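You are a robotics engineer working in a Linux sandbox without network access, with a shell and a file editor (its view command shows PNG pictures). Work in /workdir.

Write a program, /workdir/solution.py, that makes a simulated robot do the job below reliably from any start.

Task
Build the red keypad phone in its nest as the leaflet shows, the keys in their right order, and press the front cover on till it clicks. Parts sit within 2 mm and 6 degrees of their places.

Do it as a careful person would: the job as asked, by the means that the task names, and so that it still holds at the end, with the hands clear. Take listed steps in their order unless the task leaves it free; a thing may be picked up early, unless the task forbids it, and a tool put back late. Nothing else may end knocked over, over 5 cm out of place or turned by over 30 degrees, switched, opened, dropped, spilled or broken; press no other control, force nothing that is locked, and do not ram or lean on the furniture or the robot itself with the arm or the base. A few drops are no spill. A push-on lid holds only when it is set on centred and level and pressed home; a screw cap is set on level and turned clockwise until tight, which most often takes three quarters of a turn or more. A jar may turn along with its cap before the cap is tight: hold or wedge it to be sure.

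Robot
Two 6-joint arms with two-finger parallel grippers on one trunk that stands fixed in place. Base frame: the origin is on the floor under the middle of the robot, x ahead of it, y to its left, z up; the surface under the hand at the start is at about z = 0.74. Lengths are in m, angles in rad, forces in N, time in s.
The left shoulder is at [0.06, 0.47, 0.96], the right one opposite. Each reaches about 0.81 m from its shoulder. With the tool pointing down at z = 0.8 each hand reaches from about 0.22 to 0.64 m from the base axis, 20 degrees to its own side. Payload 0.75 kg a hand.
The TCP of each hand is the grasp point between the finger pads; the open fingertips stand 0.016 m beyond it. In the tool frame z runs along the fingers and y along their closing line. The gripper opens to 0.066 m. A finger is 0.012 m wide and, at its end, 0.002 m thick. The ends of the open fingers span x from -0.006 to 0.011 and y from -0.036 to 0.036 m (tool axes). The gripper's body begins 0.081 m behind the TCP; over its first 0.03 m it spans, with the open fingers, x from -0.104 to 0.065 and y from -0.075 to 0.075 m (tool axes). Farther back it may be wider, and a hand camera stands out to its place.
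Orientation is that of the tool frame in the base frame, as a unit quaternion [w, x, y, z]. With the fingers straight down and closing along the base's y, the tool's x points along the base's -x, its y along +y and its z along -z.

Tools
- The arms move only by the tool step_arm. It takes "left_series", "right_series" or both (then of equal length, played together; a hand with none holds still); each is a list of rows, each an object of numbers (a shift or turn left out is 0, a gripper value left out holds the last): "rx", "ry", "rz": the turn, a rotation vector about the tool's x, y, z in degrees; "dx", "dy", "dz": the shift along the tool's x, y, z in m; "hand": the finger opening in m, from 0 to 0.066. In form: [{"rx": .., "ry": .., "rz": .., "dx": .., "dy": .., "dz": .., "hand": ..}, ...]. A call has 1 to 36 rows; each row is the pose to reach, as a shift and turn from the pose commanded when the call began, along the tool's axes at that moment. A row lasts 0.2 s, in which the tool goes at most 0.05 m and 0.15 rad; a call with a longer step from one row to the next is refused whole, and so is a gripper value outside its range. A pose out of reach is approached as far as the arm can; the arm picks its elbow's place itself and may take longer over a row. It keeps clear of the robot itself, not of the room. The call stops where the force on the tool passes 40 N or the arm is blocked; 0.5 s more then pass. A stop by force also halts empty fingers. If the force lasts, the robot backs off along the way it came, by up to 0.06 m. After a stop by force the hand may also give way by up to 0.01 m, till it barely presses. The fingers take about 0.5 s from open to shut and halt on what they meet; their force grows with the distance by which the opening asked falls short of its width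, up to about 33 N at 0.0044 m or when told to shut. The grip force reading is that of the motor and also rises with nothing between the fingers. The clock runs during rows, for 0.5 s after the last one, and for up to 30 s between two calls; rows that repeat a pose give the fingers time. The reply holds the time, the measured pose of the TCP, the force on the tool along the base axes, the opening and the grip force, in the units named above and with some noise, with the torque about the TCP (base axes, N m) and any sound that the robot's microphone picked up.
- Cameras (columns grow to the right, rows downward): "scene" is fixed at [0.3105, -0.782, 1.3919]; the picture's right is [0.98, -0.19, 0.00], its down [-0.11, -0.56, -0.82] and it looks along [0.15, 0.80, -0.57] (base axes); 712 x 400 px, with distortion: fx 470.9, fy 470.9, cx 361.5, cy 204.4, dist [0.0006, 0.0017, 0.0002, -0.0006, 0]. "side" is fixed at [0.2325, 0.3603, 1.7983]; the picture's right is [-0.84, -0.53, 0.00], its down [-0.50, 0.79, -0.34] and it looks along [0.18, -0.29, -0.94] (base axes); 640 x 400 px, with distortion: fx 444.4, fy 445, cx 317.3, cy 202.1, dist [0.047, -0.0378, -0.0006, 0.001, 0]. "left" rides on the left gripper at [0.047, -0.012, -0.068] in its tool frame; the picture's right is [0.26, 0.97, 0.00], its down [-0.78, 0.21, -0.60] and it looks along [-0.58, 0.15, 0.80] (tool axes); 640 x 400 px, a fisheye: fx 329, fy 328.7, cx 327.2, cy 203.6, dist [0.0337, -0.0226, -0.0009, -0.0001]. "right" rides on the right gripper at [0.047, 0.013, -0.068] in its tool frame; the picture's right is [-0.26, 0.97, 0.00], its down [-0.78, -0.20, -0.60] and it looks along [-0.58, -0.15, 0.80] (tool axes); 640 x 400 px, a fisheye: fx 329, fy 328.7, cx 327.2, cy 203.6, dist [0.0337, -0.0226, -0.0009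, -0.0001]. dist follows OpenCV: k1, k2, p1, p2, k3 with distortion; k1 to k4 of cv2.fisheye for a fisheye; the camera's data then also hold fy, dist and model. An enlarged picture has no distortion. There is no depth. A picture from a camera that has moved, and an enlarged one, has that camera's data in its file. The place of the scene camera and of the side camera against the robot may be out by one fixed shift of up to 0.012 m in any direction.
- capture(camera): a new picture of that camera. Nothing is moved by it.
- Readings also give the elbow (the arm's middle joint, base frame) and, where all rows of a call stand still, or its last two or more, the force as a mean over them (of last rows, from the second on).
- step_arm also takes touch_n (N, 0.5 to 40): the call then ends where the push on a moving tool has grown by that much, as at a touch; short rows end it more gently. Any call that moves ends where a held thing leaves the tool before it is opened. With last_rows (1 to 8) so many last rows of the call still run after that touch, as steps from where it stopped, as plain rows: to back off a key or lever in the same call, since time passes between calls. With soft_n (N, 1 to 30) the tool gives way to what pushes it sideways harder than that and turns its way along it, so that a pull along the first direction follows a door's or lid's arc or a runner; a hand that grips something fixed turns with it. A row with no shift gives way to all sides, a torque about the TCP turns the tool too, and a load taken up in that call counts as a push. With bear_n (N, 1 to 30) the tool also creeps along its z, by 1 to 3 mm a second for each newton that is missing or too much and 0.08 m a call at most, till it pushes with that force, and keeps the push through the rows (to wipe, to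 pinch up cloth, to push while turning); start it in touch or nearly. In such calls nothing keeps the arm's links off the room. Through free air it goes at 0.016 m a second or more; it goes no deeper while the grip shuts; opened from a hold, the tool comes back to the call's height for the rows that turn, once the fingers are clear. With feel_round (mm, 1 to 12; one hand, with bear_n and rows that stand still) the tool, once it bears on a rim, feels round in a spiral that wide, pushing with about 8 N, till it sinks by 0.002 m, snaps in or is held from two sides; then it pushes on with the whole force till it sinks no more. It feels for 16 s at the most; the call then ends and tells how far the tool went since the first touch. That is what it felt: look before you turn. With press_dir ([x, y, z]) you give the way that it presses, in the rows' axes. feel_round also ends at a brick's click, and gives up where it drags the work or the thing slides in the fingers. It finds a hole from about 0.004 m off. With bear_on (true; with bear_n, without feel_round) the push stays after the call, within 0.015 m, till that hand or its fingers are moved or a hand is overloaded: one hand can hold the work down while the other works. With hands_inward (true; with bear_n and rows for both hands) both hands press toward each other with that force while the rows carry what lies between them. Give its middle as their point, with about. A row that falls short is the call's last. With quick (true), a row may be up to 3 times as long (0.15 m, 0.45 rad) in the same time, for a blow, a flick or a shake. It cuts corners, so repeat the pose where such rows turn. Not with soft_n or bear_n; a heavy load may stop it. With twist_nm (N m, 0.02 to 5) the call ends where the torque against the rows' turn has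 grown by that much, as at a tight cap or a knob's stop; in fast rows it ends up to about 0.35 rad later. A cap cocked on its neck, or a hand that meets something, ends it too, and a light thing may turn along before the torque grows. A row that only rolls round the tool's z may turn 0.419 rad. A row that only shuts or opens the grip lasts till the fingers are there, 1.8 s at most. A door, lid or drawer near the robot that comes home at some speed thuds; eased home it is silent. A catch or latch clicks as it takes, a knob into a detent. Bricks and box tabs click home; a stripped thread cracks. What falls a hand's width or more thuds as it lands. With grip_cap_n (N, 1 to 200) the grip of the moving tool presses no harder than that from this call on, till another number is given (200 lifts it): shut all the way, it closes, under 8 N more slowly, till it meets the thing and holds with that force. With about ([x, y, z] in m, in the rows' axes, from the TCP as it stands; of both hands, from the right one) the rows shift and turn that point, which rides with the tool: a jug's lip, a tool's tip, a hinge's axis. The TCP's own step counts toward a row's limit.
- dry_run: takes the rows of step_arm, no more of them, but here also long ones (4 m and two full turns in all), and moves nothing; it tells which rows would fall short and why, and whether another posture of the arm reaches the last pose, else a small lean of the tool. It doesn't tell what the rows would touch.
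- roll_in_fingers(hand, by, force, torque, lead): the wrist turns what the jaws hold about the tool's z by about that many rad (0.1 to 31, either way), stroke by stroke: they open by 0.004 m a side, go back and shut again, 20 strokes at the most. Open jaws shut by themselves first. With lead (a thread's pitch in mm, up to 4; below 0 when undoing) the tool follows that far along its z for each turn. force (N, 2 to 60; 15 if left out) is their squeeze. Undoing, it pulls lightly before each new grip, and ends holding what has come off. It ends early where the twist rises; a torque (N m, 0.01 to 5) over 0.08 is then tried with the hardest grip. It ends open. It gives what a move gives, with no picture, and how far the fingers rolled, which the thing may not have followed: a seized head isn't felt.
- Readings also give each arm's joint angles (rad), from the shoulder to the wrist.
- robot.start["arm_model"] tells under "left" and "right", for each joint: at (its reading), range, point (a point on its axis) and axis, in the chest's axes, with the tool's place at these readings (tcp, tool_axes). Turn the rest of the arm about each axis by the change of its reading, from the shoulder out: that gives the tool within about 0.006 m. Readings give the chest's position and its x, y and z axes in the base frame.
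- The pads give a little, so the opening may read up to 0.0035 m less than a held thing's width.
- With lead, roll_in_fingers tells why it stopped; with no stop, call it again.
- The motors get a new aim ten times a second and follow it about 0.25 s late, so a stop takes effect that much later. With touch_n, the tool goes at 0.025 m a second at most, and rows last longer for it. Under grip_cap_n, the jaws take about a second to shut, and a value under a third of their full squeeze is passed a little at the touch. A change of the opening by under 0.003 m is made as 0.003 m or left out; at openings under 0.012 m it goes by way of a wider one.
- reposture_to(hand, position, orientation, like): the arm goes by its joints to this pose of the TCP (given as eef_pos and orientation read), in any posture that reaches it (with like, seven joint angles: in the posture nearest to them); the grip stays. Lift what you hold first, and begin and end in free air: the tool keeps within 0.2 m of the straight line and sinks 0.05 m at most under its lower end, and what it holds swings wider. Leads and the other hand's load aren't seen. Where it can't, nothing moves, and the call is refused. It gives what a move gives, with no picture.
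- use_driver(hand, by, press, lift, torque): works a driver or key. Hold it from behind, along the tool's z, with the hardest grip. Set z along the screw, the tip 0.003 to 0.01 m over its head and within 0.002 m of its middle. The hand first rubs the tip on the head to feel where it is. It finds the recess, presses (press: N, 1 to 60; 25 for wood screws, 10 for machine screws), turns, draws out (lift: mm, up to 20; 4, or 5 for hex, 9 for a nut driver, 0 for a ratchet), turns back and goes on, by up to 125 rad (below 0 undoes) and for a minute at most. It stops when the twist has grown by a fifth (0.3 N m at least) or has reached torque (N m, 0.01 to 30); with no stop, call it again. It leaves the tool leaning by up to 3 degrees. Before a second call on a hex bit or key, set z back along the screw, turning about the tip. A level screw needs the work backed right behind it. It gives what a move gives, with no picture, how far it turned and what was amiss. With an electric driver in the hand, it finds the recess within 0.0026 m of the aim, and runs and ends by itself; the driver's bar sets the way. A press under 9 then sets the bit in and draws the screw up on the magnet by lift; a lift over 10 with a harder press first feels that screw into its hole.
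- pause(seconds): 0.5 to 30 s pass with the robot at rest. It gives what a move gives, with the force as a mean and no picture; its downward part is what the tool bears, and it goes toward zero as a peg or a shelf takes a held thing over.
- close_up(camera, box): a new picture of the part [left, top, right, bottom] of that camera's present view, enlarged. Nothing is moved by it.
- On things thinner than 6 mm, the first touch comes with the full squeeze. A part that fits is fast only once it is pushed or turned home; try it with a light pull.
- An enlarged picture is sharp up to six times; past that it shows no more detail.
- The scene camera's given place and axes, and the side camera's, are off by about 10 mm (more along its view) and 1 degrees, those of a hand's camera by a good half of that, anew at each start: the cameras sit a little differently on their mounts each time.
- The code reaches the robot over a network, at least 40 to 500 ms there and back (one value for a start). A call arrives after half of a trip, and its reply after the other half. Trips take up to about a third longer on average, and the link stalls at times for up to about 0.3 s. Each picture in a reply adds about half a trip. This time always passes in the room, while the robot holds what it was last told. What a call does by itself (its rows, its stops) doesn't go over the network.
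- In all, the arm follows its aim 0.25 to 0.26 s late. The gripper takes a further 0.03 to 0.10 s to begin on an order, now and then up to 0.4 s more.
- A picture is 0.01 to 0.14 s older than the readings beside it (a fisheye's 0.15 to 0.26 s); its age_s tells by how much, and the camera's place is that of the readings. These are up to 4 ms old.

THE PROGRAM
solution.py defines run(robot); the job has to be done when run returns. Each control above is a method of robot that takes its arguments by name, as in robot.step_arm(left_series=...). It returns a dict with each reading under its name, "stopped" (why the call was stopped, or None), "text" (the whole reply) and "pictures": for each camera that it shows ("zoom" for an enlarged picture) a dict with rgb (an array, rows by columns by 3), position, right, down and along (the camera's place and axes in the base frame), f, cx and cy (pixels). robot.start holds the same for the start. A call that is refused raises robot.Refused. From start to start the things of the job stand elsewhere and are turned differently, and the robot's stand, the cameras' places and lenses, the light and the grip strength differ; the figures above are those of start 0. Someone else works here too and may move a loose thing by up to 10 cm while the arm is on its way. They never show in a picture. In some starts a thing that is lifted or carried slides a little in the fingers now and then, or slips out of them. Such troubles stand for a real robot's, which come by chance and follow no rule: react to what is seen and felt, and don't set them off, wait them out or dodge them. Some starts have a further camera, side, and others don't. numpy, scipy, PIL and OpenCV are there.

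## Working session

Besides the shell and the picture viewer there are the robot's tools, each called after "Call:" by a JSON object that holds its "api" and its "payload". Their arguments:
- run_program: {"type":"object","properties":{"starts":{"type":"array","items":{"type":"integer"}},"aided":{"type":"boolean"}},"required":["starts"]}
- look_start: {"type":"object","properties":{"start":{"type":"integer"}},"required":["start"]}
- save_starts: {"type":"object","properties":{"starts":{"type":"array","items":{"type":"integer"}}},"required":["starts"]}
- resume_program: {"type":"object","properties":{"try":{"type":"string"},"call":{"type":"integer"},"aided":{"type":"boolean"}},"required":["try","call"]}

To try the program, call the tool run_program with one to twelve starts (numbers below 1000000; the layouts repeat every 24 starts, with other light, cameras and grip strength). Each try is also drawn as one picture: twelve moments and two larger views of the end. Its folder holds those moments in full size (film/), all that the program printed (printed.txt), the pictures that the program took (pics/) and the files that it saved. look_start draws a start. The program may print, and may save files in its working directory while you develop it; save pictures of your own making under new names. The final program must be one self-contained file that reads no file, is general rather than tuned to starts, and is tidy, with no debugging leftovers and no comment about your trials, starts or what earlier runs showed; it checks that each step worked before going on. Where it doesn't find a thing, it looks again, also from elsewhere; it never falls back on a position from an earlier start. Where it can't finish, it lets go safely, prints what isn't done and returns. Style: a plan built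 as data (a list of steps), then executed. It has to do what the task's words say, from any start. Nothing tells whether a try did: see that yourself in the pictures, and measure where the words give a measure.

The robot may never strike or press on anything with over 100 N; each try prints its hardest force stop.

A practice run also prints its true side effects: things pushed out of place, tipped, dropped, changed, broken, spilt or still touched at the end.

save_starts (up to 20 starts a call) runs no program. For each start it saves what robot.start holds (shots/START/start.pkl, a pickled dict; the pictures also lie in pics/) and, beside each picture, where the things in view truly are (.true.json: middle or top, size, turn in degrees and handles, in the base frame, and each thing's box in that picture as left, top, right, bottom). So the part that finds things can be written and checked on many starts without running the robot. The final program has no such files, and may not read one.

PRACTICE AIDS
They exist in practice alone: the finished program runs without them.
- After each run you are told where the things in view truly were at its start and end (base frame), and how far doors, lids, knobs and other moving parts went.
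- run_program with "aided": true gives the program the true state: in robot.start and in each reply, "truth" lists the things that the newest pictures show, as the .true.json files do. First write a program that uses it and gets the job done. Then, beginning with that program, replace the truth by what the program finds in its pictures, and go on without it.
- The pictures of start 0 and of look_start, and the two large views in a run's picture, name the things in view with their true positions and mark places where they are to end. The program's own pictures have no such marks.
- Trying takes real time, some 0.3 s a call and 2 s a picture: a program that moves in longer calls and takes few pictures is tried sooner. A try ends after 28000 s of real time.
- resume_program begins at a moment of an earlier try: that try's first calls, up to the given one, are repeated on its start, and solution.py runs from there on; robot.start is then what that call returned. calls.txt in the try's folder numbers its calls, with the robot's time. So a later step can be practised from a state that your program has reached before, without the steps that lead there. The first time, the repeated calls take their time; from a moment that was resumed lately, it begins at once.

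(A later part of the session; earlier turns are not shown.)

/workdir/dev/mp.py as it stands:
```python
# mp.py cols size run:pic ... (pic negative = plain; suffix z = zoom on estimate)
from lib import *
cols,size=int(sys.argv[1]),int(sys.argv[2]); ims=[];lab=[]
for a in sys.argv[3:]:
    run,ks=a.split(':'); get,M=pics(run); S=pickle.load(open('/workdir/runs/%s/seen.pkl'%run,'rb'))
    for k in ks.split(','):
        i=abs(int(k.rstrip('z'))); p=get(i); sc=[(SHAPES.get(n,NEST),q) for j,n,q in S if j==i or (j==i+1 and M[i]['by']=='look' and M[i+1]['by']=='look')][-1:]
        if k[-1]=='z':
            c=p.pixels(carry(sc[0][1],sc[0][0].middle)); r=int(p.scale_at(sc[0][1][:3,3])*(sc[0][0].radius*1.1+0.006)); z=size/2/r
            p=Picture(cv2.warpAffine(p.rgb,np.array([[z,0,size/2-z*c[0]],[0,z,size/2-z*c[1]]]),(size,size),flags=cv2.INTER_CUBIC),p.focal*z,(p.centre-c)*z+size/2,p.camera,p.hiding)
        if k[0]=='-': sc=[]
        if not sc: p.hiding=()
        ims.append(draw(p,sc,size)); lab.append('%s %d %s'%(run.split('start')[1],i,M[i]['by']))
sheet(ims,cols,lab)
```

```bash
cd /workdir; cat src/6_planner.py; cat dev/hook.py; cat dev/lg.sh; cat dev/x4.py
```

```text
# ---------------------------------------------------------------- planning grasps

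WIDEST_GRASP = 0.057
TIP_WIDTH = 0.01
PICK_MARGINS = ((5 * MM, 0.0), (3.5 * MM, 0.6), (2.2 * MM, 1.8))
RELEASE = 4.5 * MM
HOVER = 0.03
STAGING_NEAR = np.array([0.35, 0.02])
STAGING_COST = 5.0
TURNS_LEFT = {"top": 0, "near side": 1, "far side": 1, "foot": 2}
GAZE = unit(TIP - CAMERA_MOUNT["left"][:3, 3] * (1, 0, 1))
BARS = {"front cover": (((24.9, -24), (6.2, 44)), ((-24.9, -24), (6.2, 44)), ((0, -57), (34, 9.9)))}


@dataclass
class Grasp:
    """The tool's pose in a part's frame, the part's width between the fingers, and how poor a grasp that is.

    The fingers reach so deep down the part's sides, which are so thick. A grasp that is askew needs
    more room than its width, and may turn the part till it is held squarely.
    """
    hold: np.ndarray
    width: float
    cost: float = 0.0
    depth: float = 0.0
    thick: float = 0.0
    room: float = 0.0
    square: np.ndarray = None


@dataclass
class Move:
    """A part is taken by this arm with this grasp, and put down in its seat or, for now, on the table."""
    cost: float
    arm: Arm
    grasp: Grasp
    opening: float
    target: np.ndarray
    to_seat: bool


def shallowness(depth):
    return (3 * MM / np.clip(depth, 0.3 * MM, 4.5 * MM)) ** 2 + 120 * max(1.05 - depth / MM, 0)


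def pinches(length, width, thick, leans):
    """Ways to pinch a block across its width, in a frame on the middle of its top: the grasp and the spot pinched."""
    depths = [thick] + ([thick + 1.5 * MM] if thick < 4 * MM else []) + [
        depth for depth in np.array([2.2, 3, 3.7, 4.5, 6]) * MM if depth < thick - 0.9 * MM]
    farthest = length / 2 - 8 * MM
    steps = round(farthest / (7 * MM if width < 0.02 else 12 * MM))
    offsets = np.linspace(-farthest, farthest, 2 * steps + 1) if steps > 0 else [0.0]
    for lean, offset, depth in itertools.product(leans, offsets, depths):
        tool = tool_pose((0, 0, 0), 0, lean)
        downhill = np.array([-np.sign(tool[2, 0] + 1e-9), 0, 0])
        touching = min(TIP_WIDTH, depth / (abs(np.sin(lean)) + 1e-9))
        corner, middle = carry(tool, [TIP + downhill * TIP_WIDTH / 2, TIP + downhill * (TIP_WIDTH - touching) / 2])
        tool[:3, 3] = offset - middle[0], 0, -depth - corner[2]
        cost = shallowness(min(depth, thick + 0.7 * MM)) + 1.5 * (1 - touching / TIP_WIDTH) + 3 * abs(offset) / length
        yield Grasp(tool, width, cost, depth, thick), np.array([offset, 0, -depth / 2])


def blocks_of(name, face, with_bars):
    """What can be pinched when this face is up: a frame on its top with y across it, its length, width and thickness."""
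    shape = SHAPES[name]
    to_part = inverse(pose(FACES[face], -FACES[face] @ shape.middle))
    extent = np.abs(FACES[face] @ shape.size)
    blocks = [((0, 0), extent[:2])] + [np.array(bar) * MM for bar in BARS.get(name, ()) if with_bars]
    for (centre, size), yaw in itertools.product(blocks, range(0, 360, 15 if (name, face) == ("motor", "top") else 90)):
        length, width = size[::-1] if yaw % 180 == 90 else size
        if width < WIDEST_GRASP and (size is blocks[0][1] or width < length):
            yield to_part @ pose(about_z(yaw * DEG), [*centre, extent[2] / 2]), length, width, extent[2]


@functools.cache
def square_grasps(name, face):
    return [replace(grasp, hold=frame @ grasp.hold) for frame, *block in blocks_of(name, face, False)
            for grasp, _ in pinches(*block, np.arange(-45, 46, 5) * DEG)]


def askew_grasps(name, face, source):
    """Grasps with the hand rolled and turned against the part: level with the table, or leaning far for reach."""
    for frame, length, width, thick in blocks_of(name, face, True):
        up = (source @ frame)[2, :3]
        pitch, bank = np.arctan2(up[0], up[2]), np.arctan2(-up[1], up[2])
        twists = list(itertools.product(np.arange(-24, 25, 8) * DEG, repeat=2))
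        for leans, turns in (((-20, 0, 14, 28), [(bank, 0.0)]), ((-50, -42, 25, 34, 41), twists)):
            pinched = pinches(length, width, thick, np.array(leans) * DEG + pitch)
            for (grasp, spot), (roll, skew) in itertools.product(pinched, turns):
                across = width * np.cos(roll)
                room = width / np.cos(skew) - across + 0.025 * np.tan(abs(skew)) + thick * np.tan(abs(roll))
                sunk = pose(None, -UP * width / 2 * np.sin(abs(roll)) * (width > 0.012))
                if across + room < WIDEST_GRASP and abs(roll) + abs(skew) < 41 * DEG:
                    yield Grasp(frame @ turned_about(spot, about_z(skew) @ about_x(roll)) @ sunk @ grasp.hold, across,
                                grasp.cost + 1 + (5 + 150 * width) * np.hypot(roll, skew), grasp.depth, thick, room,
                                frame @ grasp.hold)


def resting(shape, rotation, spot):
    """The pose of a shape that is turned so and touches a surface at this spot."""
    corners = (shape.corners - shape.middle) @ rotation.T
    return pose(rotation, spot - UP * corners[:, 2].min() - rotation @ shape.middle)


class Planner:
    """Chooses how to take one part and where to put it, in the workplace as it is known now."""

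    def __init__(self, place, step):
        self.place, self.step, self.name, self.shape = place, step, step.part, SHAPES[step.part]
        self.others = place.loose_things(step.part)
        self.terrains = [place.table.ground(self.others), relief_of(place.phone, place.nest)]
        self.seat = place.seat_of(step.part)
        tilts = np.array([-1, -0.55, 0.55, 1]) * 1.1 * MM / self.shape.radius if self.shape.radius < 0.03 else ()
        self.seats = [(0.0, self.seat)] + [
            (2 * abs(tilt) * self.shape.radius / MM, resting(self.shape, self.seat[:3, :3] @ about(tilt), self.seat[:3, 3]))
            for about in (about_x, about_y) for tilt in tilts]

    def gaps(self, points):
        return np.minimum(*(terrain.gaps(points) for terrain in self.terrains))

    def posture_cost(self, arm, tool):
        joints = arm.solve(tool, 0.02)
        if joints is None or arm.solve(shifted(tool, UP * HOVER)) is None:
            return np.inf
        room = self.gaps(carry(tool, PALM)).min()
        if room < 0.003:
            return np.inf
        return (20 * max(joints[1] - 1.14, 0) + 25 * max(1.1 - joints[2], 0) ** 2 + 3 * max(0.55 - joints[4], 0)
                + 0.3 * abs(joints[3]) + 3 * max(abs(joints[5]) - 2.7, 0) + 120 * max(0.018 - room, 0)
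                + 3 * (1 + tool[2, 2]) + 5 * (1 + tool[2, :3] @ GAZE) ** 2)

    def pick_cost(self, arm, grasp, source):
        """What speaks against taking the part so, and how far to open the fingers for it."""
        tool, table = source @ grasp.hold, self.place.table.height
        cost = self.posture_cost(arm, tool) if abs(tool[2, 1]) < 0.6 else np.inf
        if cost == np.inf:
            return np.inf, WIDE_OPEN
        tips, foot = carry(tool, finger_points(grasp.width))[:, 2].min(), carry(source, self.shape.corners)[:, 2].min()
        if tips < table - 1.5 * MM:
            return np.inf, WIDE_OPEN
        edges = carry(grasp.hold, TIP + np.outer((-0.5, 0.5), (0, grasp.width, 0))) * (1, 1, 0)
        ground = np.clip(carry(source, edges)[:, 2].min(), table, table + 1.5 * MM)
        depth = min(grasp.depth, grasp.thick + 0.7 * MM)
        cost += shallowness(min(depth, grasp.depth - max(ground - tips, 0))) - shallowness(depth)
        if foot > table + 2.5 * MM and self.shape.radius < 0.02:
            cost += 5 * max(foot + 1.1 * MM - tips, 0) / MM
        choices = []
        for margin, extra in PICK_MARGINS:
            opening = min(round(grasp.width + grasp.room + 2 * margin, 3), WIDE_OPEN)
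            hits = np.clip(-(self.gaps(carry(tool, finger_points(opening))) + 0.8 * MM) / (2.5 * MM), 0, 1)
            choices.append((cost + extra + 6 * hits.max() + 40 * hits.mean(), opening))
        return min(choices)

    def finger_room(self, grasp, target):
        """The least gap under the fingers as they put the part down; below 0 if it has to be let go so much higher."""
        points = np.vstack([finger_points(grasp.width + extra, margin=0.3) for extra in (0.0, RELEASE)])
        return self.gaps(carry(target @ grasp.hold, points)).min()

    def drop(self, grasp, target):
        return max(-self.finger_room(grasp, target), 0.0)

    def put_cost(self, arm, grasp, target, most_drop):
        cost = self.posture_cost(arm, target @ grasp.hold)
        room = self.finger_room(grasp, target) if cost < np.inf else 0.0
        return cost + 1.5 * max(0.6 - room / MM, 0) if room >= -most_drop else np.inf

    def seating(self, arm, grasp, slack=0.0):
        """The cost of seating the part with this grasp, and its pose then: level, or a little tilted for reach."""
        best = np.inf, self.seat
        for extra, target in self.seats:
            if extra < best[0] - 2:
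                cost = (extra + self.put_cost(arm, grasp, target, 0.5 * self.step.guide * MM + slack)
                        + 8 * (1 + (target @ grasp.hold)[2, :3] @ GAZE) ** 2)
                best = min(best, (cost, target), key=lambda way: way[0])
        return best

    def seatings(self):
        """The moves that seat the part, without the cost of picking it up, the cheapest first."""
        moves = []
        for arm, grasp in itertools.product(self.place.arms.values(), square_grasps(self.name, "top")):
            cost, target = self.seating(arm, grasp)
            if cost < np.inf:
                moves.append(Move(grasp.cost + cost, arm, grasp, WIDE_OPEN, target, True))
        if not moves:
            raise Trouble("no arm reaches the seat of the %s" % self.name)
        return sorted(moves, key=lambda move: move.cost)

    def stagings(self):
        """Poses on the table from which the part can go on, as (cost of the rest, pose), the cheapest first."""
        spots = self.place.table.open_spots(self.shape.radius + 0.025, STAGING_NEAR, self.others)
        options = []
        for spot, yaw, face in itertools.product(spots, np.arange(0, 360, 30) * DEG, faces_of(self.name)):
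            target = resting(self.shape, about_z(yaw) @ FACES[face], spot)
            if face == "top":
                rest = min(move.cost + self.pick_cost(move.arm, move.grasp, target)[0] for move in self.seatings[:15])
            else:
                rest = self.seatings[0].cost + 25 * TURNS_LEFT[face]
            options.append((STAGING_COST + rest, target))
            for (axis, about), steps in itertools.product(((1, about_x), (0, about_y)), (-2, -1, 1, 2)):
                lean = steps * min(15 * DEG, 0.01 / np.abs(FACES[face] @ self.shape.size)[axis])
                if face == "top" or (abs(steps), axis) == (1, 1):
                    options.append((STAGING_COST + rest + 2.1 * abs(steps),
                                    resting(self.shape, about_z(yaw) @ about(lean) @ FACES[face], spot)))
        return sorted(options, key=lambda option: option[0])

    def via_table(self, picks, best):
        """The best of a given move and those that follow one of these picks by putting the part on the table."""
        picks = sorted(picks, key=lambda pick: pick.cost)[:400]
        for rest, target in self.stagings:
            for pick in picks:
                if pick.cost + rest >= best.cost:
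                    break
                if target[2, :3] @ pick.grasp.hold[:3, 2] < -0.6:
                    cost = pick.cost + rest + self.put_cost(pick.arm, pick.grasp, target, 6 * MM)
                    if cost < best.cost:
                        best = Move(cost, pick.arm, pick.grasp, pick.opening, target, False)
        return best

    def best_move(self, source, failed):
        """The best move from where the part lies. Grasps like the (hold, blame) pairs that failed count as worse."""
        source = shifted(source, UP * (self.place.table.height - self.place.table.height_under(self.shape, source)))

        def picked(arm, grasp):
            cost, opening = self.pick_cost(arm, grasp, source)
            for other, blame in failed if cost < np.inf else ():
                unlike = difference(grasp.hold, other) / np.repeat([0.012, 0.4], 3)
                cost += blame * np.exp(-unlike @ unlike)
            return Move(grasp.cost + cost, arm, grasp, opening, None, False)

        best = Move(np.inf, None, None, WIDE_OPEN, None, False)
        for move in self.seatings:
            if move.cost < best.cost:
                pick = picked(move.arm, move.grasp)
                cost = move.cost + pick.cost - move.grasp.cost
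                if cost < best.cost:
                    best = Move(cost, move.arm, move.grasp, pick.opening, move.target, True)
        faces = [face for face in faces_of(self.name) if source[2, :3] @ FACES[face][2] > 0.4]
        arms = [arm for arm in self.place.arms.values() if np.linalg.norm((source[:3, 3] - SHOULDER[arm.side])[:2]) < 0.82]
        for grasps_of, extra in ((square_grasps, 3), (functools.partial(askew_grasps, source=source), 9)):
            if best.cost > self.seatings[0].cost + STAGING_COST + extra:
                picks = (picked(arm, grasp) for face in faces for grasp in grasps_of(self.name, face) for arm in arms)
                best = self.via_table([pick for pick in picks if pick.cost < np.inf], best)
        if best.cost == np.inf:
            raise Trouble("no hand can take the %s where it lies" % self.name)
        return best

    def anywhere(self, arm, grasp):
        """A pose on the table for the part as it hangs in the fingers now."""
        rotation = (arm.tool @ inverse(grasp.hold))[:3, :3]
        spots = self.place.table.open_spots(self.shape.radius + 0.025, STAGING_NEAR, self.others)
        return min((resting(self.shape, about_z(yaw) @ rotation, spot) for spot in spots for yaw in np.arange(24) * 15 * DEG),
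                   key=lambda target: self.posture_cost(arm, target @ grasp.hold))

    def move_as_held(self, arm, grasp, to_seat):
        """Where to put the part, given how it has come to sit in the fingers."""
        cost, target = self.seating(arm, grasp, 0.8 * MM)
        best = Move(cost if to_seat else np.inf, arm, grasp, WIDE_OPEN, target, True)
        if best.cost == np.inf:
            best = self.via_table([Move(0.0, arm, grasp, WIDE_OPEN, None, False)], best)
        if best.cost == np.inf:
            raise Trouble("the %s cannot be put down as it is held" % self.name)
        return best


# ---- dev hooks
import pickle,os,time,traceback,sys,copy
np.set_printoptions(linewidth=220,suppress=True,precision=1)
META=[]; SEEN=[]; LOGF=open('log.txt','w'); G=dict(calls=0,t=0,truth={},sounds=[])
TRUE={'red back shell':'back shell','white battery':'battery','ringer speaker':'speaker','vibration motor':'motor','motor':'motor','earpiece':'earpiece','keypad board':'board','key frame':'key frame','small display':'display','red front cover':'front cover','call key row':'call row','key row one to three':'row 123','key row four to six':'row 456','key row seven to nine':'row 789','star key row':'row *0#'}
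def log(*a): print('%4d %6.1f'%(G['calls'],G['t']),*a,file=LOGF,flush=True)
def dump(name,x): pickle.dump(x,open(name,'wb'))
def P(p): return '[%.1f %.1f %.1f|y%.1f t%.1f]'%(*(p[:3,3]*1e3),yaw_of(p)/DEG,tilt_of(p)/DEG)
def D(a,b):
    d=difference(a,b); return '(%.2f %.2f %.2f|%.1f %.1f %.1f)'%(*(d[:3]*1e3),*(d[3:]/DEG))
class Proxy:
    def __init__(s,r): s.r=r; s.start=r.start; s.Refused=r.Refused
    def __getattr__(s,n):
        f=getattr(s.r,n)
        def g(**k):
            x=f(**k); G['calls']+=1; G['t']=x.get('time',G['t'])
            if x.get('truth'): G['truth']=x['truth']
            extra={a:b for a,b in x.items() if 'joints allow' not in a and 'cx and cy' not in a and not a.startswith(('left_','right_','chest')) and a not in('time','text','pictures','truth','stopped','stops so far')}
            if extra or x.get('stopped'): log('   !!',n,x.get('stopped'),str(extra)[:300])
            return x
        return g
def truth(name):
    T=G['truth']
    for t in (T if isinstance(T,list) else []):
        if TRUE.get(t.get('name'))==name: return 'T[%.0f %.0f %.0f|y%.0f t%.0f]'%(t['centre'][0]*1e3,t['centre'][1]*1e3,t['foot_top_z'][0]*1e3,t['yaw'],t['tilt'])
_photo=Arm.photo
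def photo(self,*a,**k):
    p=_photo(self,*a,**k); p.number=len(META); G['pic']=p.number
    META.append(dict(side=self.side,focal=p.focal,centre=p.centre,camera=p.camera,read=self.read_joints,opening=self.opening,tool=self.tool,time=self.reply['time'],by=sys._getframe(1).f_code.co_name,truth=G['truth']))
    dump('meta.pkl',META); return p
Arm.photo=photo
def wrap(cls,name,after=None,before=None):
    f=getattr(cls,name)
    def g(self,*a,**k):
        if before: before(self,*a,**k)
        c,t=G['calls'],time.process_time()
        try: r=f(self,*a,**k)
        except Trouble as e:
            if not getattr(e,'told',0): log('  TROUBLE in',name,type(e).__name__,e,'pic',G.get('pic')); e.told=1
            raise
        G['n'],G['cpu']=G['calls']-c,time.process_time()-t
        if after: after(self,r,*a,**k)
        return r
    setattr(cls,name,g)
def note(name,p): SEEN.append((G.get('pic'),name,p)); dump('seen.pkl',SEEN)
def mv(m):
    h=m.grasp.hold
    return '%s%s%s c%.1f w%.0f o%.0f lean%.0f tip%s'%(m.arm.side[0],'' if m.grasp.square is None else '~','>seat' if m.to_seat else '>'+face_up(m.target),m.cost,m.grasp.width*1e3,m.opening*1e3,np.degrees(np.arcsin(h[2,0])),carry(h,TIP)*1e3)+' tool tilt %.0f'%(180-tilt_of(m.target@h)/DEG)+' '+P(m.target)
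def cal_after(w,r,side):
    c=w.calibration; n=c.numbers; k=12*list(w.arms).index(side)
    log('cal',side,'off',n[k:k+6]/DEG,'mount',n[k+6:k+9]*1e3,n[k+9:k+12]/DEG,'nest',P(c.nest),'res',np.sqrt((c.misses(n)[30:].reshape(-1,6)**2).mean(1)))
wrap(Workplace,'calibrate',cal_after)
wrap(Workplace,'survey',lambda w,r:log('survey pic',G['pic'],'cpu %.0f missing'%G['cpu'],[n for n in SEATS if n not in w.loose and n not in w.seated]))
def insp(w,r,name,guess):
    s=w.loose[name][0] if r else guess
    note(name,s.pose); log(' inspect',name,r,'pic',G['pic'],P(s.pose),'%.2f'%s.score,'off '+D(w.seat_of(name),s.pose)+' ps %.2f'%G['ps'] if np.linalg.norm((w.seat_of(name)-s.pose)[:3,3])<0.03 else '','cpu %.1f'%G['cpu'],truth(name))
wrap(Workplace,'inspect',insp)
wrap(Workplace,'look_round',lambda w,r,name,c:log(' look_round',name,len(r)))
wrap(Planner,'best_move',lambda s,r,*a:log(' plan',mv(r),'cpu %.1f'%G['cpu']))
wrap(Planner,'move_as_held',lambda s,r,*a:log(' as held',mv(r),'drop %.1f'%(s.drop(r.grasp,r.target)*1e3)))
def sight(h,r,pic,g,*x): note(h.name,r.pose); log('  see pic',G['pic'],P(r.pose),'%.2f'%r.score,'d',D(g[0].pose,r.pose),truth(h.name) or '')
wrap(Handling,'sight',sight)
def sup(h,r):
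    s=h.place.seat_of(h.name); p=h.arm.tool@h.held.pose; note(h.name,p); log('  phone pic',G['pic'],D(s,r@s),'%.2f'%G.get('ps',0),'part off',D(r@s,p),truth(h.name) or '')
wrap(Handling,'sight_phone',sup)
_fit=fit
def fit(pic,shape,*a,**k):
    r=_fit(pic,shape,*a,**k)
    if shape.size[1]>0.16: G['ps']=r.score
    return r
_rev=Workplace.review
def review(w,*a):
    b=set(w.seated); _rev(w,*a)
    if b-set(w.seated): log(' STRUCK OFF',b-set(w.seated))
Workplace.review=review
wrap(Arm,'settle',lambda a,r,*x,**k:log('  settle n',G['n'],'miss',r*np.repeat([1e3,1/DEG],3)))
wrap(Arm,'land',lambda a,r,g,p,*x:log('  land short %.1f'%(r*1e3),'miss',a.miss(g,p)*np.repeat([1e3,1/DEG],3),'q',a.joints[1:3]/DEG))
wrap(Arm,'grip',lambda a,r,o,*x,**k:log('  grip %.1f -> %.1f'%(o*1e3,a.opening*1e3),'F',a.reply[a.side+'_grasp_force']))
for n in('pick','put_on_table','put_in_seat','recover'): wrap(Handling,n,None,lambda h,*a,n=n:log(' >',n))
wrap(Handling,'advance')
wrap(Workplace,'note_seated',lambda w,r,n,s:log(' SEATED',n,D(w.seat_of(n),s.pose)))
_carry_out=carry_out
def save_state(place,tag):
    keep=[(a,a.robot) for a in place.arms.values()]; over=place.overviews; place.overviews=[]
    for a,_ in keep: a.robot=None
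    def plain(o):
        if isinstance(o,np.ndarray): return o
        if isinstance(o,dict): return {k:plain(v) for k,v in o.items()}
        if isinstance(o,(list,tuple)): return type(o)(plain(v) for v in o)
        if isinstance(o,Arm): return ('ARM',o.side)
        if isinstance(o,Estimate): return ('EST',o.pose,o.covariance,o.score)
        return o
    t=place.table; c=place.calibration
    S=dict(calls=G['calls'],place={k:plain(v) for k,v in vars(place).items() if k not in('table','arms','calibration','robot','phone')},
      table=dict(height=t.height,bare=np.packbits(t.bare),seen=np.packbits(t.seen),leaflet=t.leaflet[::4,::4]),cal={k:plain(v) for k,v in vars(c).items() if k!='arms'},
      arms={s:{k:v for k,v in vars(a).items() if k not in('robot','table','lens','reply')} for s,a in place.arms.items()},lens={s:{k:v for k,v in a.lens.items() if k!='rgb'} for s,a in place.arms.items()})
    dump('state_%s.pkl'%tag,S); place.overviews=over
    for a,r in keep: a.robot=r
def load_state(robot,path):
    S=pickle.load(open(path,'rb')); G['calls']=S['calls']
    robot.start=dict(robot.start); robot.start['pictures']={s:dict(l,rgb=np.zeros((400,640,3),np.uint8)) for s,l in S['lens'].items()}
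    if 'left_eef_pos' not in robot.start or 'right_eef_pos' not in robot.start: robot.start.update({k:v for k,v in robot.pause(seconds=0.5).items() if k!='pictures'})
    w=Workplace(robot)
    def back(o):
        if isinstance(o,tuple) and len(o) and isinstance(o[0],str) and o[0]=='ARM': return w.arms[o[1]]
        if isinstance(o,tuple) and len(o) and isinstance(o[0],str) and o[0]=='EST': return Estimate(*o[1:])
        if isinstance(o,dict): return {k:back(v) for k,v in o.items()}
        if isinstance(o,(list,tuple)): return type(o)(back(v) for v in o)
        return o
    vars(w).update(back(S['place'])); vars(w.calibration).update(back(S['cal']))
    for s,a in w.arms.items(): vars(a).update(S['arms'][s])
    if isinstance(w.seated,list):
        names,w.seated=w.seated,{}
        for n in names: w.seated[n]=w.seat_of(n)
    w.phone=w.phone_without()
    t=w.table; t.height=S['table']['height']
    for k in('bare','seen'): setattr(t,k,np.unpackbits(S['table'][k])[:t.bare.size].reshape(t.bare.shape)>0)
    t.leaflet=np.repeat(np.repeat(S['table']['leaflet'],4,0),4,1); t.nest=t.footprint(NEST,w.nest); t.furnish(w.loose_things())
    return w
def carry_out(place,step):
    k=PLAN.index(step)
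    if k>=G.get('last',99): raise Trouble('last')
    if k!=G.get('k'):
        if not os.path.exists('state_%d.pkl'%k): save_state(place,k)
        log('=====',k,step.part,'(resume at call %d)'%G['calls']); G['k']=k
    _carry_out(place,step)
_run=run
def run(robot):
    try: _run(Proxy(robot))
    except Exception: log(traceback.format_exc()); print(traceback.format_exc()[-600:])
    log('END cpu %.0f'%time.process_time())
CALLF=open('calls.log','w')
_play=Arm.play
def play(self,aims,opening=None,**k):
    try: _play(self,aims,opening,**k)
    finally:
        r=self.reply; print('%4d %6.1f %s %-8s n%d'%(G['calls'],G['t'],self.side[0],sys._getframe(1).f_code.co_name,len(aims)),'aim',np.round(aims[-1]/DEG,2).tolist(),'r-a',np.round((self.read_joints-aims[-1])/DEG,2).tolist(),'tip',np.round(carry(self.tool,TIP)*1e3,1).tolist(),'F',r[self.side+'_force'],file=CALLF,flush=True)
        if G.get('text'): print(r['text'],file=CALLF)
Arm.play=play
def resume(path,last=99):
    def run(robot):
        robot=Proxy(robot)
        try:
            w=load_state(robot,'/workdir/runs/'+path)
            G['last']=last; work(w)
        except Trouble as e: log('STOP',e)
        except Exception: log(traceback.format_exc()); print(traceback.format_exc()[-300:])
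        log('END cpu %.0f'%time.process_time())
    return run
#!/bin/bash
# lg.sh run from to : compact log between plan steps
awk -v a=$2 -v b=$3 '/=====/{k=$4} k!="" && k>=a && k<=b' /workdir/runs/$1/log.txt | cut -c1-4,12- | sed -e 's/  */ /g' -e 's/\[ /[/g' -e 's/ cpu [0-9.]*//' -e 's/ tool tilt/ tt/' -e 's/ pic / /' -e 's/ q \[.*//' -e 's/; the commanded.*//' -e 's/\([0-9]\.[0-9]\)[0-9]\([ |)]\)/\1\2/g' | grep -v 'grip 66.0\|grip .* F 0\.\| > p\| > rec'
MOVES_PER_PART=5
```

```bash
cd /workdir/dev; ./lg.sh 025_start0 4 4 | grep -v settle | cut -c1-150; echo; ./lg.sh 025_start12 4 4 | grep -v settle | cut -c1-150 | head -40
```

```text
 425 ===== 4 board (resume at call 425)
 431 inspect board True 90 [594.5 428.6 746.9|y-82.5 t14.9] 0.7 T[591 426 740|y-82 t15]
 431 plan l~>top c32.3 w48 o60 lean0 tip[-1.8 -51. -6.2] tt 18 [280.0 -19.9 751.1|y180.0 t9.7]
 434 see 91 [594.1 428.3 747.0|y-82.3 t14.7] 0.8 d (0.3 -0.3 0.0|-0.4 0.1 0.1) T[591 426 740|y-82 t15]
 438 land short 0.9 miss [-3.1 -0.3 -0.9 -0.3 -0.5 0.3]
 439 !! step_arm stopped in row 2 (left hand): the held thing left the tool
 439 TROUBLE in grip Stopped the left arm stopped: stopped in row 2 (left hand): the held thing left the tool
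 448 inspect board True 93 [597.8 416.9 748.4|y-90.2 t18.7] 0.8 T[595 415 740|y-90 t19]
 448 plan l~>top c35.5 w48 o64 lean24 tip[-1.9 -48. -4.6] tt 22 [320.1 -59.9 751.1|y150.0 t9.7]
 451 see 94 [597.8 416.3 748.7|y-90.1 t18.5] 0.8 d (0.6 -0.0 0.0|-0.0 0.2 0.0) T[595 415 740|y-90 t19]
 455 land short 1.1 miss [-1.1 -0.1 -1.1 -0.4 -0.9 0. ]
 456 grip 0.0 -> 46.7 F 12.0
 457 !! step_arm stopped in row 4 (left hand): the held thing left the tool
 457 TROUBLE in pick Stopped the left arm stopped: stopped in row 4 (left hand): the held thing left the tool
 458 grip 0.0 -> 0.0 F 1.5
 468 inspect board True 96 [594.9 426.6 747.1|y-84.7 t15.3] 0.7 T[592 424 740|y-85 t15]
 468 plan l~>top c35.4 w50 o64 lean25 tip[-0.7 -54.2 -1.3] tt 31 [280.0 -19.9 746.2|y180.0 t4.9]
 471 see 97 [594.8 426.5 747.0|y-84.7 t15.2] 0.8 d (0.0 -0.1 -0.0|-0.2 0.0 0.0) T[592 424 740|y-85 t15]
 478 land short 1.1 miss [-1.7 0.4 -1.1 -0.3 -0.7 -0.5]
 479 grip 0.0 -> 48.8 F 11.5
 482 see 98 [595.3 422.7 775.8|y-92.4 t12.4] 0.8 d (6.7 0.8 0.4|0.2 2.8 -7.5) T[593 420 768|y-92 t13]
 482 as held l>top c19.0 w50 o66 lean26 tip[0. -54.3 -0.7] tt 31 [280.0 -20.0 746.2|y150.0 t4.9] drop 0.0
 485 land short -2.3 miss [1.5 1.1 2.3 -0.8 -0.6 -0. ]
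 496 inspect board True 100 [278.6 -21.0 740.0|y150.2 t0.4] 0.8 T[274 -21 740|y150 t0]
 496 plan l>seat c8.6 w50 o60 lean25 tip[0. 3.2 2.1] tt 25 [539.5 79.4 758.4|y-90.2 t0.1]
 500 see 101 [278.9 -21.3 741.5|y150.3 t0.4] 0.7 d (-0.4 0.1 1.4|0.1 -0.1 0.2) T[274 -21 740|y150 t0]
 505 land short 2.4 miss [-0.4 1. -2.4 -0.4 -0.1 0.4]
 506 grip 0.0 -> 49.3 F 11.0
 507 !! step_arm stopped in row 4 (left hand): the held thing left the tool
 507 TROUBLE in pick Stopped the left arm stopped: stopped in row 4 (left hand): the held thing left the tool
 508 grip 0.0 -> 0.0 F 13.5
 519 inspect board True 103 [279.5 -21.9 740.2|y150.1 t0.4] 0.8 T[275 -22 740|y150 t0]
 519 plan l>seat c8.7 w50 o60 lean15 tip[-0. -22.9 1.3] tt 15 [539.5 79.4 758.4|y-90.2 t0.1]
 523 see 104 [279.7 -22.2 741.7|y150.2 t0.6] 0.7 d (-0.3 0.1 1.4|0.2 -0.1 0.1) T[275 -22 740|y150 t0]
 529 land short 1.8 miss [-1.9 1.6 -1.8 0.2 0.1 -0.2]
 530 grip 0.0 -> 49.3 F 11.6
 531 !! step_arm stopped in row 4 (left hand): the held thing left the tool
 531 TROUBLE in pick Stopped the left arm stopped: stopped in row 4 (left hand): the held thing left the tool
 532 grip 0.0 -> 0.0 F 25.9
 543 inspect board True 106 [282.8 -23.7 740.3|y151.1 t0.4] 0.8 T[278 -24 740|y151 t0]
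 543 TROUBLE in advance Trouble the board could not be seated 106
 545 END

 406 ===== 4 board (resume at call 406)
 412 inspect board True 89 [626.8 377.1 742.4|y-88.9 t0.4] 0.7 T[622 383 740|y-88 t0]
 412 plan l>seat c23.0 w50 o54 lean30 tip[0. 3.3 2.5] tt 30 [537.9 20.7 757.5|y-90.7 t0.1]
 416 see 90 [627.1 377.3 742.4|y-88.8 t0.4] 0.7 d (-0.1 0.2 -0.0|-0.0 -0.1 0.1) T[622 383 740|y-88 t0]
 420 land short 4.4 miss [-2.4 1.2 -4.4 0.2 -0.1 -0. ]
 420 TROUBLE in pick Trouble the fingers do not get down beside the board 90
 428 inspect board True 92 [626.8 377.3 742.5|y-88.8 t0.4] 0.7 T[622 383 740|y-88 t0]
 428 plan l>seat c25.5 w50 o54 lean30 tip[0. 16. 2.5] tt 30 [537.9 20.7 757.5|y-90.7 t0.1]
 432 see 93 [627.0 377.5 742.4|y-88.8 t0.4] 0.7 d (-0.1 0.1 -0.1|0.2 -0.2 -0.0) T[622 383 740|y-88 t0]
 440 !! step_arm stopped in row 1 (left hand): the force on the tool passed its limit at 40 N (the readings are from after the stop)
 449 inspect board True 95 [627.0 377.3 742.6|y-88.8 t0.3] 0.7 T[622 383 740|y-88 t0]
 449 plan l>seat c24.9 w50 o54 lean30 tip[-0. -9.5 2.5] tt 30 [537.9 20.7 757.5|y-90.7 t0.1]
 453 see 96 [627.0 377.3 742.6|y-88.8 t0.2] 0.7 d (0.0 0.0 0.0|-0.1 -0.1 0.1) T[622 383 740|y-88 t0]
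 457 land short 4.0 miss [-2.7 -0.2 -4. 0.2 -0.5 -0.7]
 457 TROUBLE in pick Trouble the fingers do not get down beside the board 96
 465 inspect board True 98 [626.8 377.2 742.6|y-88.8 t0.3] 0.7 T[622 383 740|y-88 t0]
 465 plan l>seat c26.4 w50 o54 lean-30 tip[0. 3.3 2.5] tt 30 [537.9 20.7 757.5|y-90.7 t0.1]
 468 see 99 [626.5 377.4 742.6|y-88.7 t0.5] 0.8 d (-0.1 -0.3 0.0|-0.1 0.3 0.1) T[622 383 740|y-88 t0]
 472 land short 3.0 miss [-2.6 0.8 -3. 0.3 -0.2 -0.5]
 472 TROUBLE in pick Trouble the fingers do not get down beside the board 99
 480 inspect board True 101 [626.8 377.3 742.5|y-88.8 t0.4] 0.7 T[622 383 740|y-88 t0]
 480 plan l>seat c27.3 w50 o60 lean25 tip[-0. -47.8 2.1] tt 25 [537.9 20.7 757.5|y-90.7 t0.1]
 484 see 102 [627.1 377.2 742.5|y-88.8 t0.4] 0.7 d (0.0 0.3 0.0|0.1 -0.1 -0.0) T[622 383 740|y-88 t0]
 494 land short 5.3 miss [-6.2 1.1 -5.3 1.4 0.4 -1.6]
 494 TROUBLE in pick Trouble the fingers do not get down beside the board 102
 502 inspect board True 104 [626.8 377.2 742.5|y-88.8 t0.3] 0.7 T[622 383 740|y-88 t0]
 502 TROUBLE in advance Trouble the board could not be seated 104
 504 END
```

```bash
cd /workdir/dev; export OMP_NUM_THREADS=1 OPENBLAS_NUM_THREADS=1; python mp.py 3 500 025_start12:88,89,90,93,99,102; grep -n "^ 41[5-9]\|^ 42[01]\|^ 43[3-9]\|^ 44[01]" ../runs/025_start12/calls.log | cut -c1-230; grep "cal " ../runs/025_start12/log.txt | cut -c1-200
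```

```text
228: 417  694.5 l follow   n4 aim [-13.57, 42.13, 89.69, 27.53, 19.12, 149.13] r-a [-0.18, 0.19, 1.12, 0.76, -0.01, -0.77] tip [630.3, 377.7, 755.6] F [-7.5, 1.4, 4.1]
229: 418  695.6 l follow   n2 aim [-13.65, 42.84, 88.76, 27.01, 19.78, 149.7] r-a [-0.03, 0.35, 0.79, -0.6, -0.22, 0.7] tip [633.4, 376.1, 752.5] F [-9.3, 2.7, 2.6]
230: 419  697.2 l follow   n4 aim [-13.68, 44.0, 89.22, 26.41, 19.47, 150.4] r-a [-0.01, -0.45, 0.38, 0.28, -0.04, -0.55] tip [632.3, 376.4, 749.1] F [-10.7, 3.1, 12.1]
231: 420  698.7 l follow   n4 aim [-13.69, 44.35, 89.27, 26.69, 19.34, 149.86] r-a [-0.03, -0.73, 0.28, 0.25, -0.01, -0.27] tip [632.8, 376.2, 748.9] F [-8.7, 1.9, 15.4]
232: 421  700.0 l follow   n3 aim [-13.72, 40.14, 89.23, 26.94, 19.24, 149.59] r-a [-0.05, 2.75, 0.3, 0.1, 0.13, -0.17] tip [635.4, 375.3, 756.3] F [3.2, -1.1, -4.7]
237: 433  728.2 l follow   n4 aim [-13.3, 43.87, 86.47, 25.52, 20.91, 151.58] r-a [-0.13, 0.38, 0.3, 0.13, 0.31, -0.3] tip [643.2, 377.7, 754.9] F [-3.2, 0.1, 4.9]
238: 434  729.1 l settle   n1 aim [-13.35, 44.61, 85.0, 25.04, 21.48, 152.12] r-a [-0.05, -0.16, 1.17, -0.12, 0.45, 0.43] tip [644.0, 377.7, 755.0] F [-25.1, 5.0, 12.9]
239: 435  730.0 l settle   n1 aim [-13.38, 44.71, 84.9, 25.21, 21.21, 151.88] r-a [-0.02, -0.19, 1.01, -0.6, 1.13, 1.13] tip [644.1, 377.6, 755.0] F [-26.8, 5.1, 13.4]
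240: 436  730.9 l settle   n1 aim [-13.37, 44.81, 84.8, 25.3, 21.07, 151.78] r-a [-0.04, -0.25, 1.01, -0.68, 1.32, 1.58] tip [644.4, 377.5, 755.1] F [-24.7, 3.2, 16.3]
241: 437  731.8 l settle   n1 aim [-13.37, 44.91, 84.7, 25.4, 20.97, 151.68] r-a [-0.13, -0.35, 1.18, -0.11, 1.38, 1.26] tip [644.3, 377.5, 755.0] F [-29.8, 6.0, 17.6]
242: 438  732.7 l settle   n1 aim [-13.31, 45.01, 84.6, 25.42, 20.87, 151.58] r-a [-0.17, -0.46, 1.29, -0.22, 1.4, 1.69] tip [644.5, 377.5, 755.1] F [-29.0, 5.4, 17.8]
243: 439  733.6 l settle   n1 aim [-13.33, 45.11, 84.5, 25.53, 20.77, 151.48] r-a [-0.22, -0.52, 1.32, 0.01, 1.62, 1.34] tip [644.5, 377.4, 755.0] F [-32.7, 7.0, 19.0]
244: 440  734.7 l settle   n1 aim [-13.25, 45.21, 84.4, 25.45, 20.67, 151.38] r-a [-0.28, -0.69, 1.43, -0.07, 1.87, 1.98] tip [644.2, 377.5, 755.4] F [-3.7, 0.6, 8.4]
245: 441  736.0 l follow   n3 aim [-13.53, 41.01, 85.51, 25.38, 22.45, 153.36] r-a [0.04, 3.2, 0.41, 0.18, 0.01, -0.58] tip [645.1, 377.9, 758.2] F [4.4, -0.4, -4.5]
  37   69.4 cal right off [-0.  -0.2  0.6  1.8  1.2 -3.2] mount [-1.8 -3.4  6. ] [-0.8 -0.1  0.2] nest [524.2 33.7 740.2|y-89.4 t0.0] res [0.4 0.5 1.3 0.9 0.6 1.  0.3 1.  1.1 0.6 1. ]
  72  141.2 cal left off [ 2.   0.  -0.5 -6.7 -0.5 -0.1] mount [ 1.5 -5.2 -5.8] [-0.2  0.6 -0.6] nest [538.2 20.4 740.3|y-90.7 t0.1] res [0.5 0.5 1.2 1.2 0.8 1.1 0.5 1.1 1.1 0.6 1.1 0.8 0.3 1.7 1.  0.
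```

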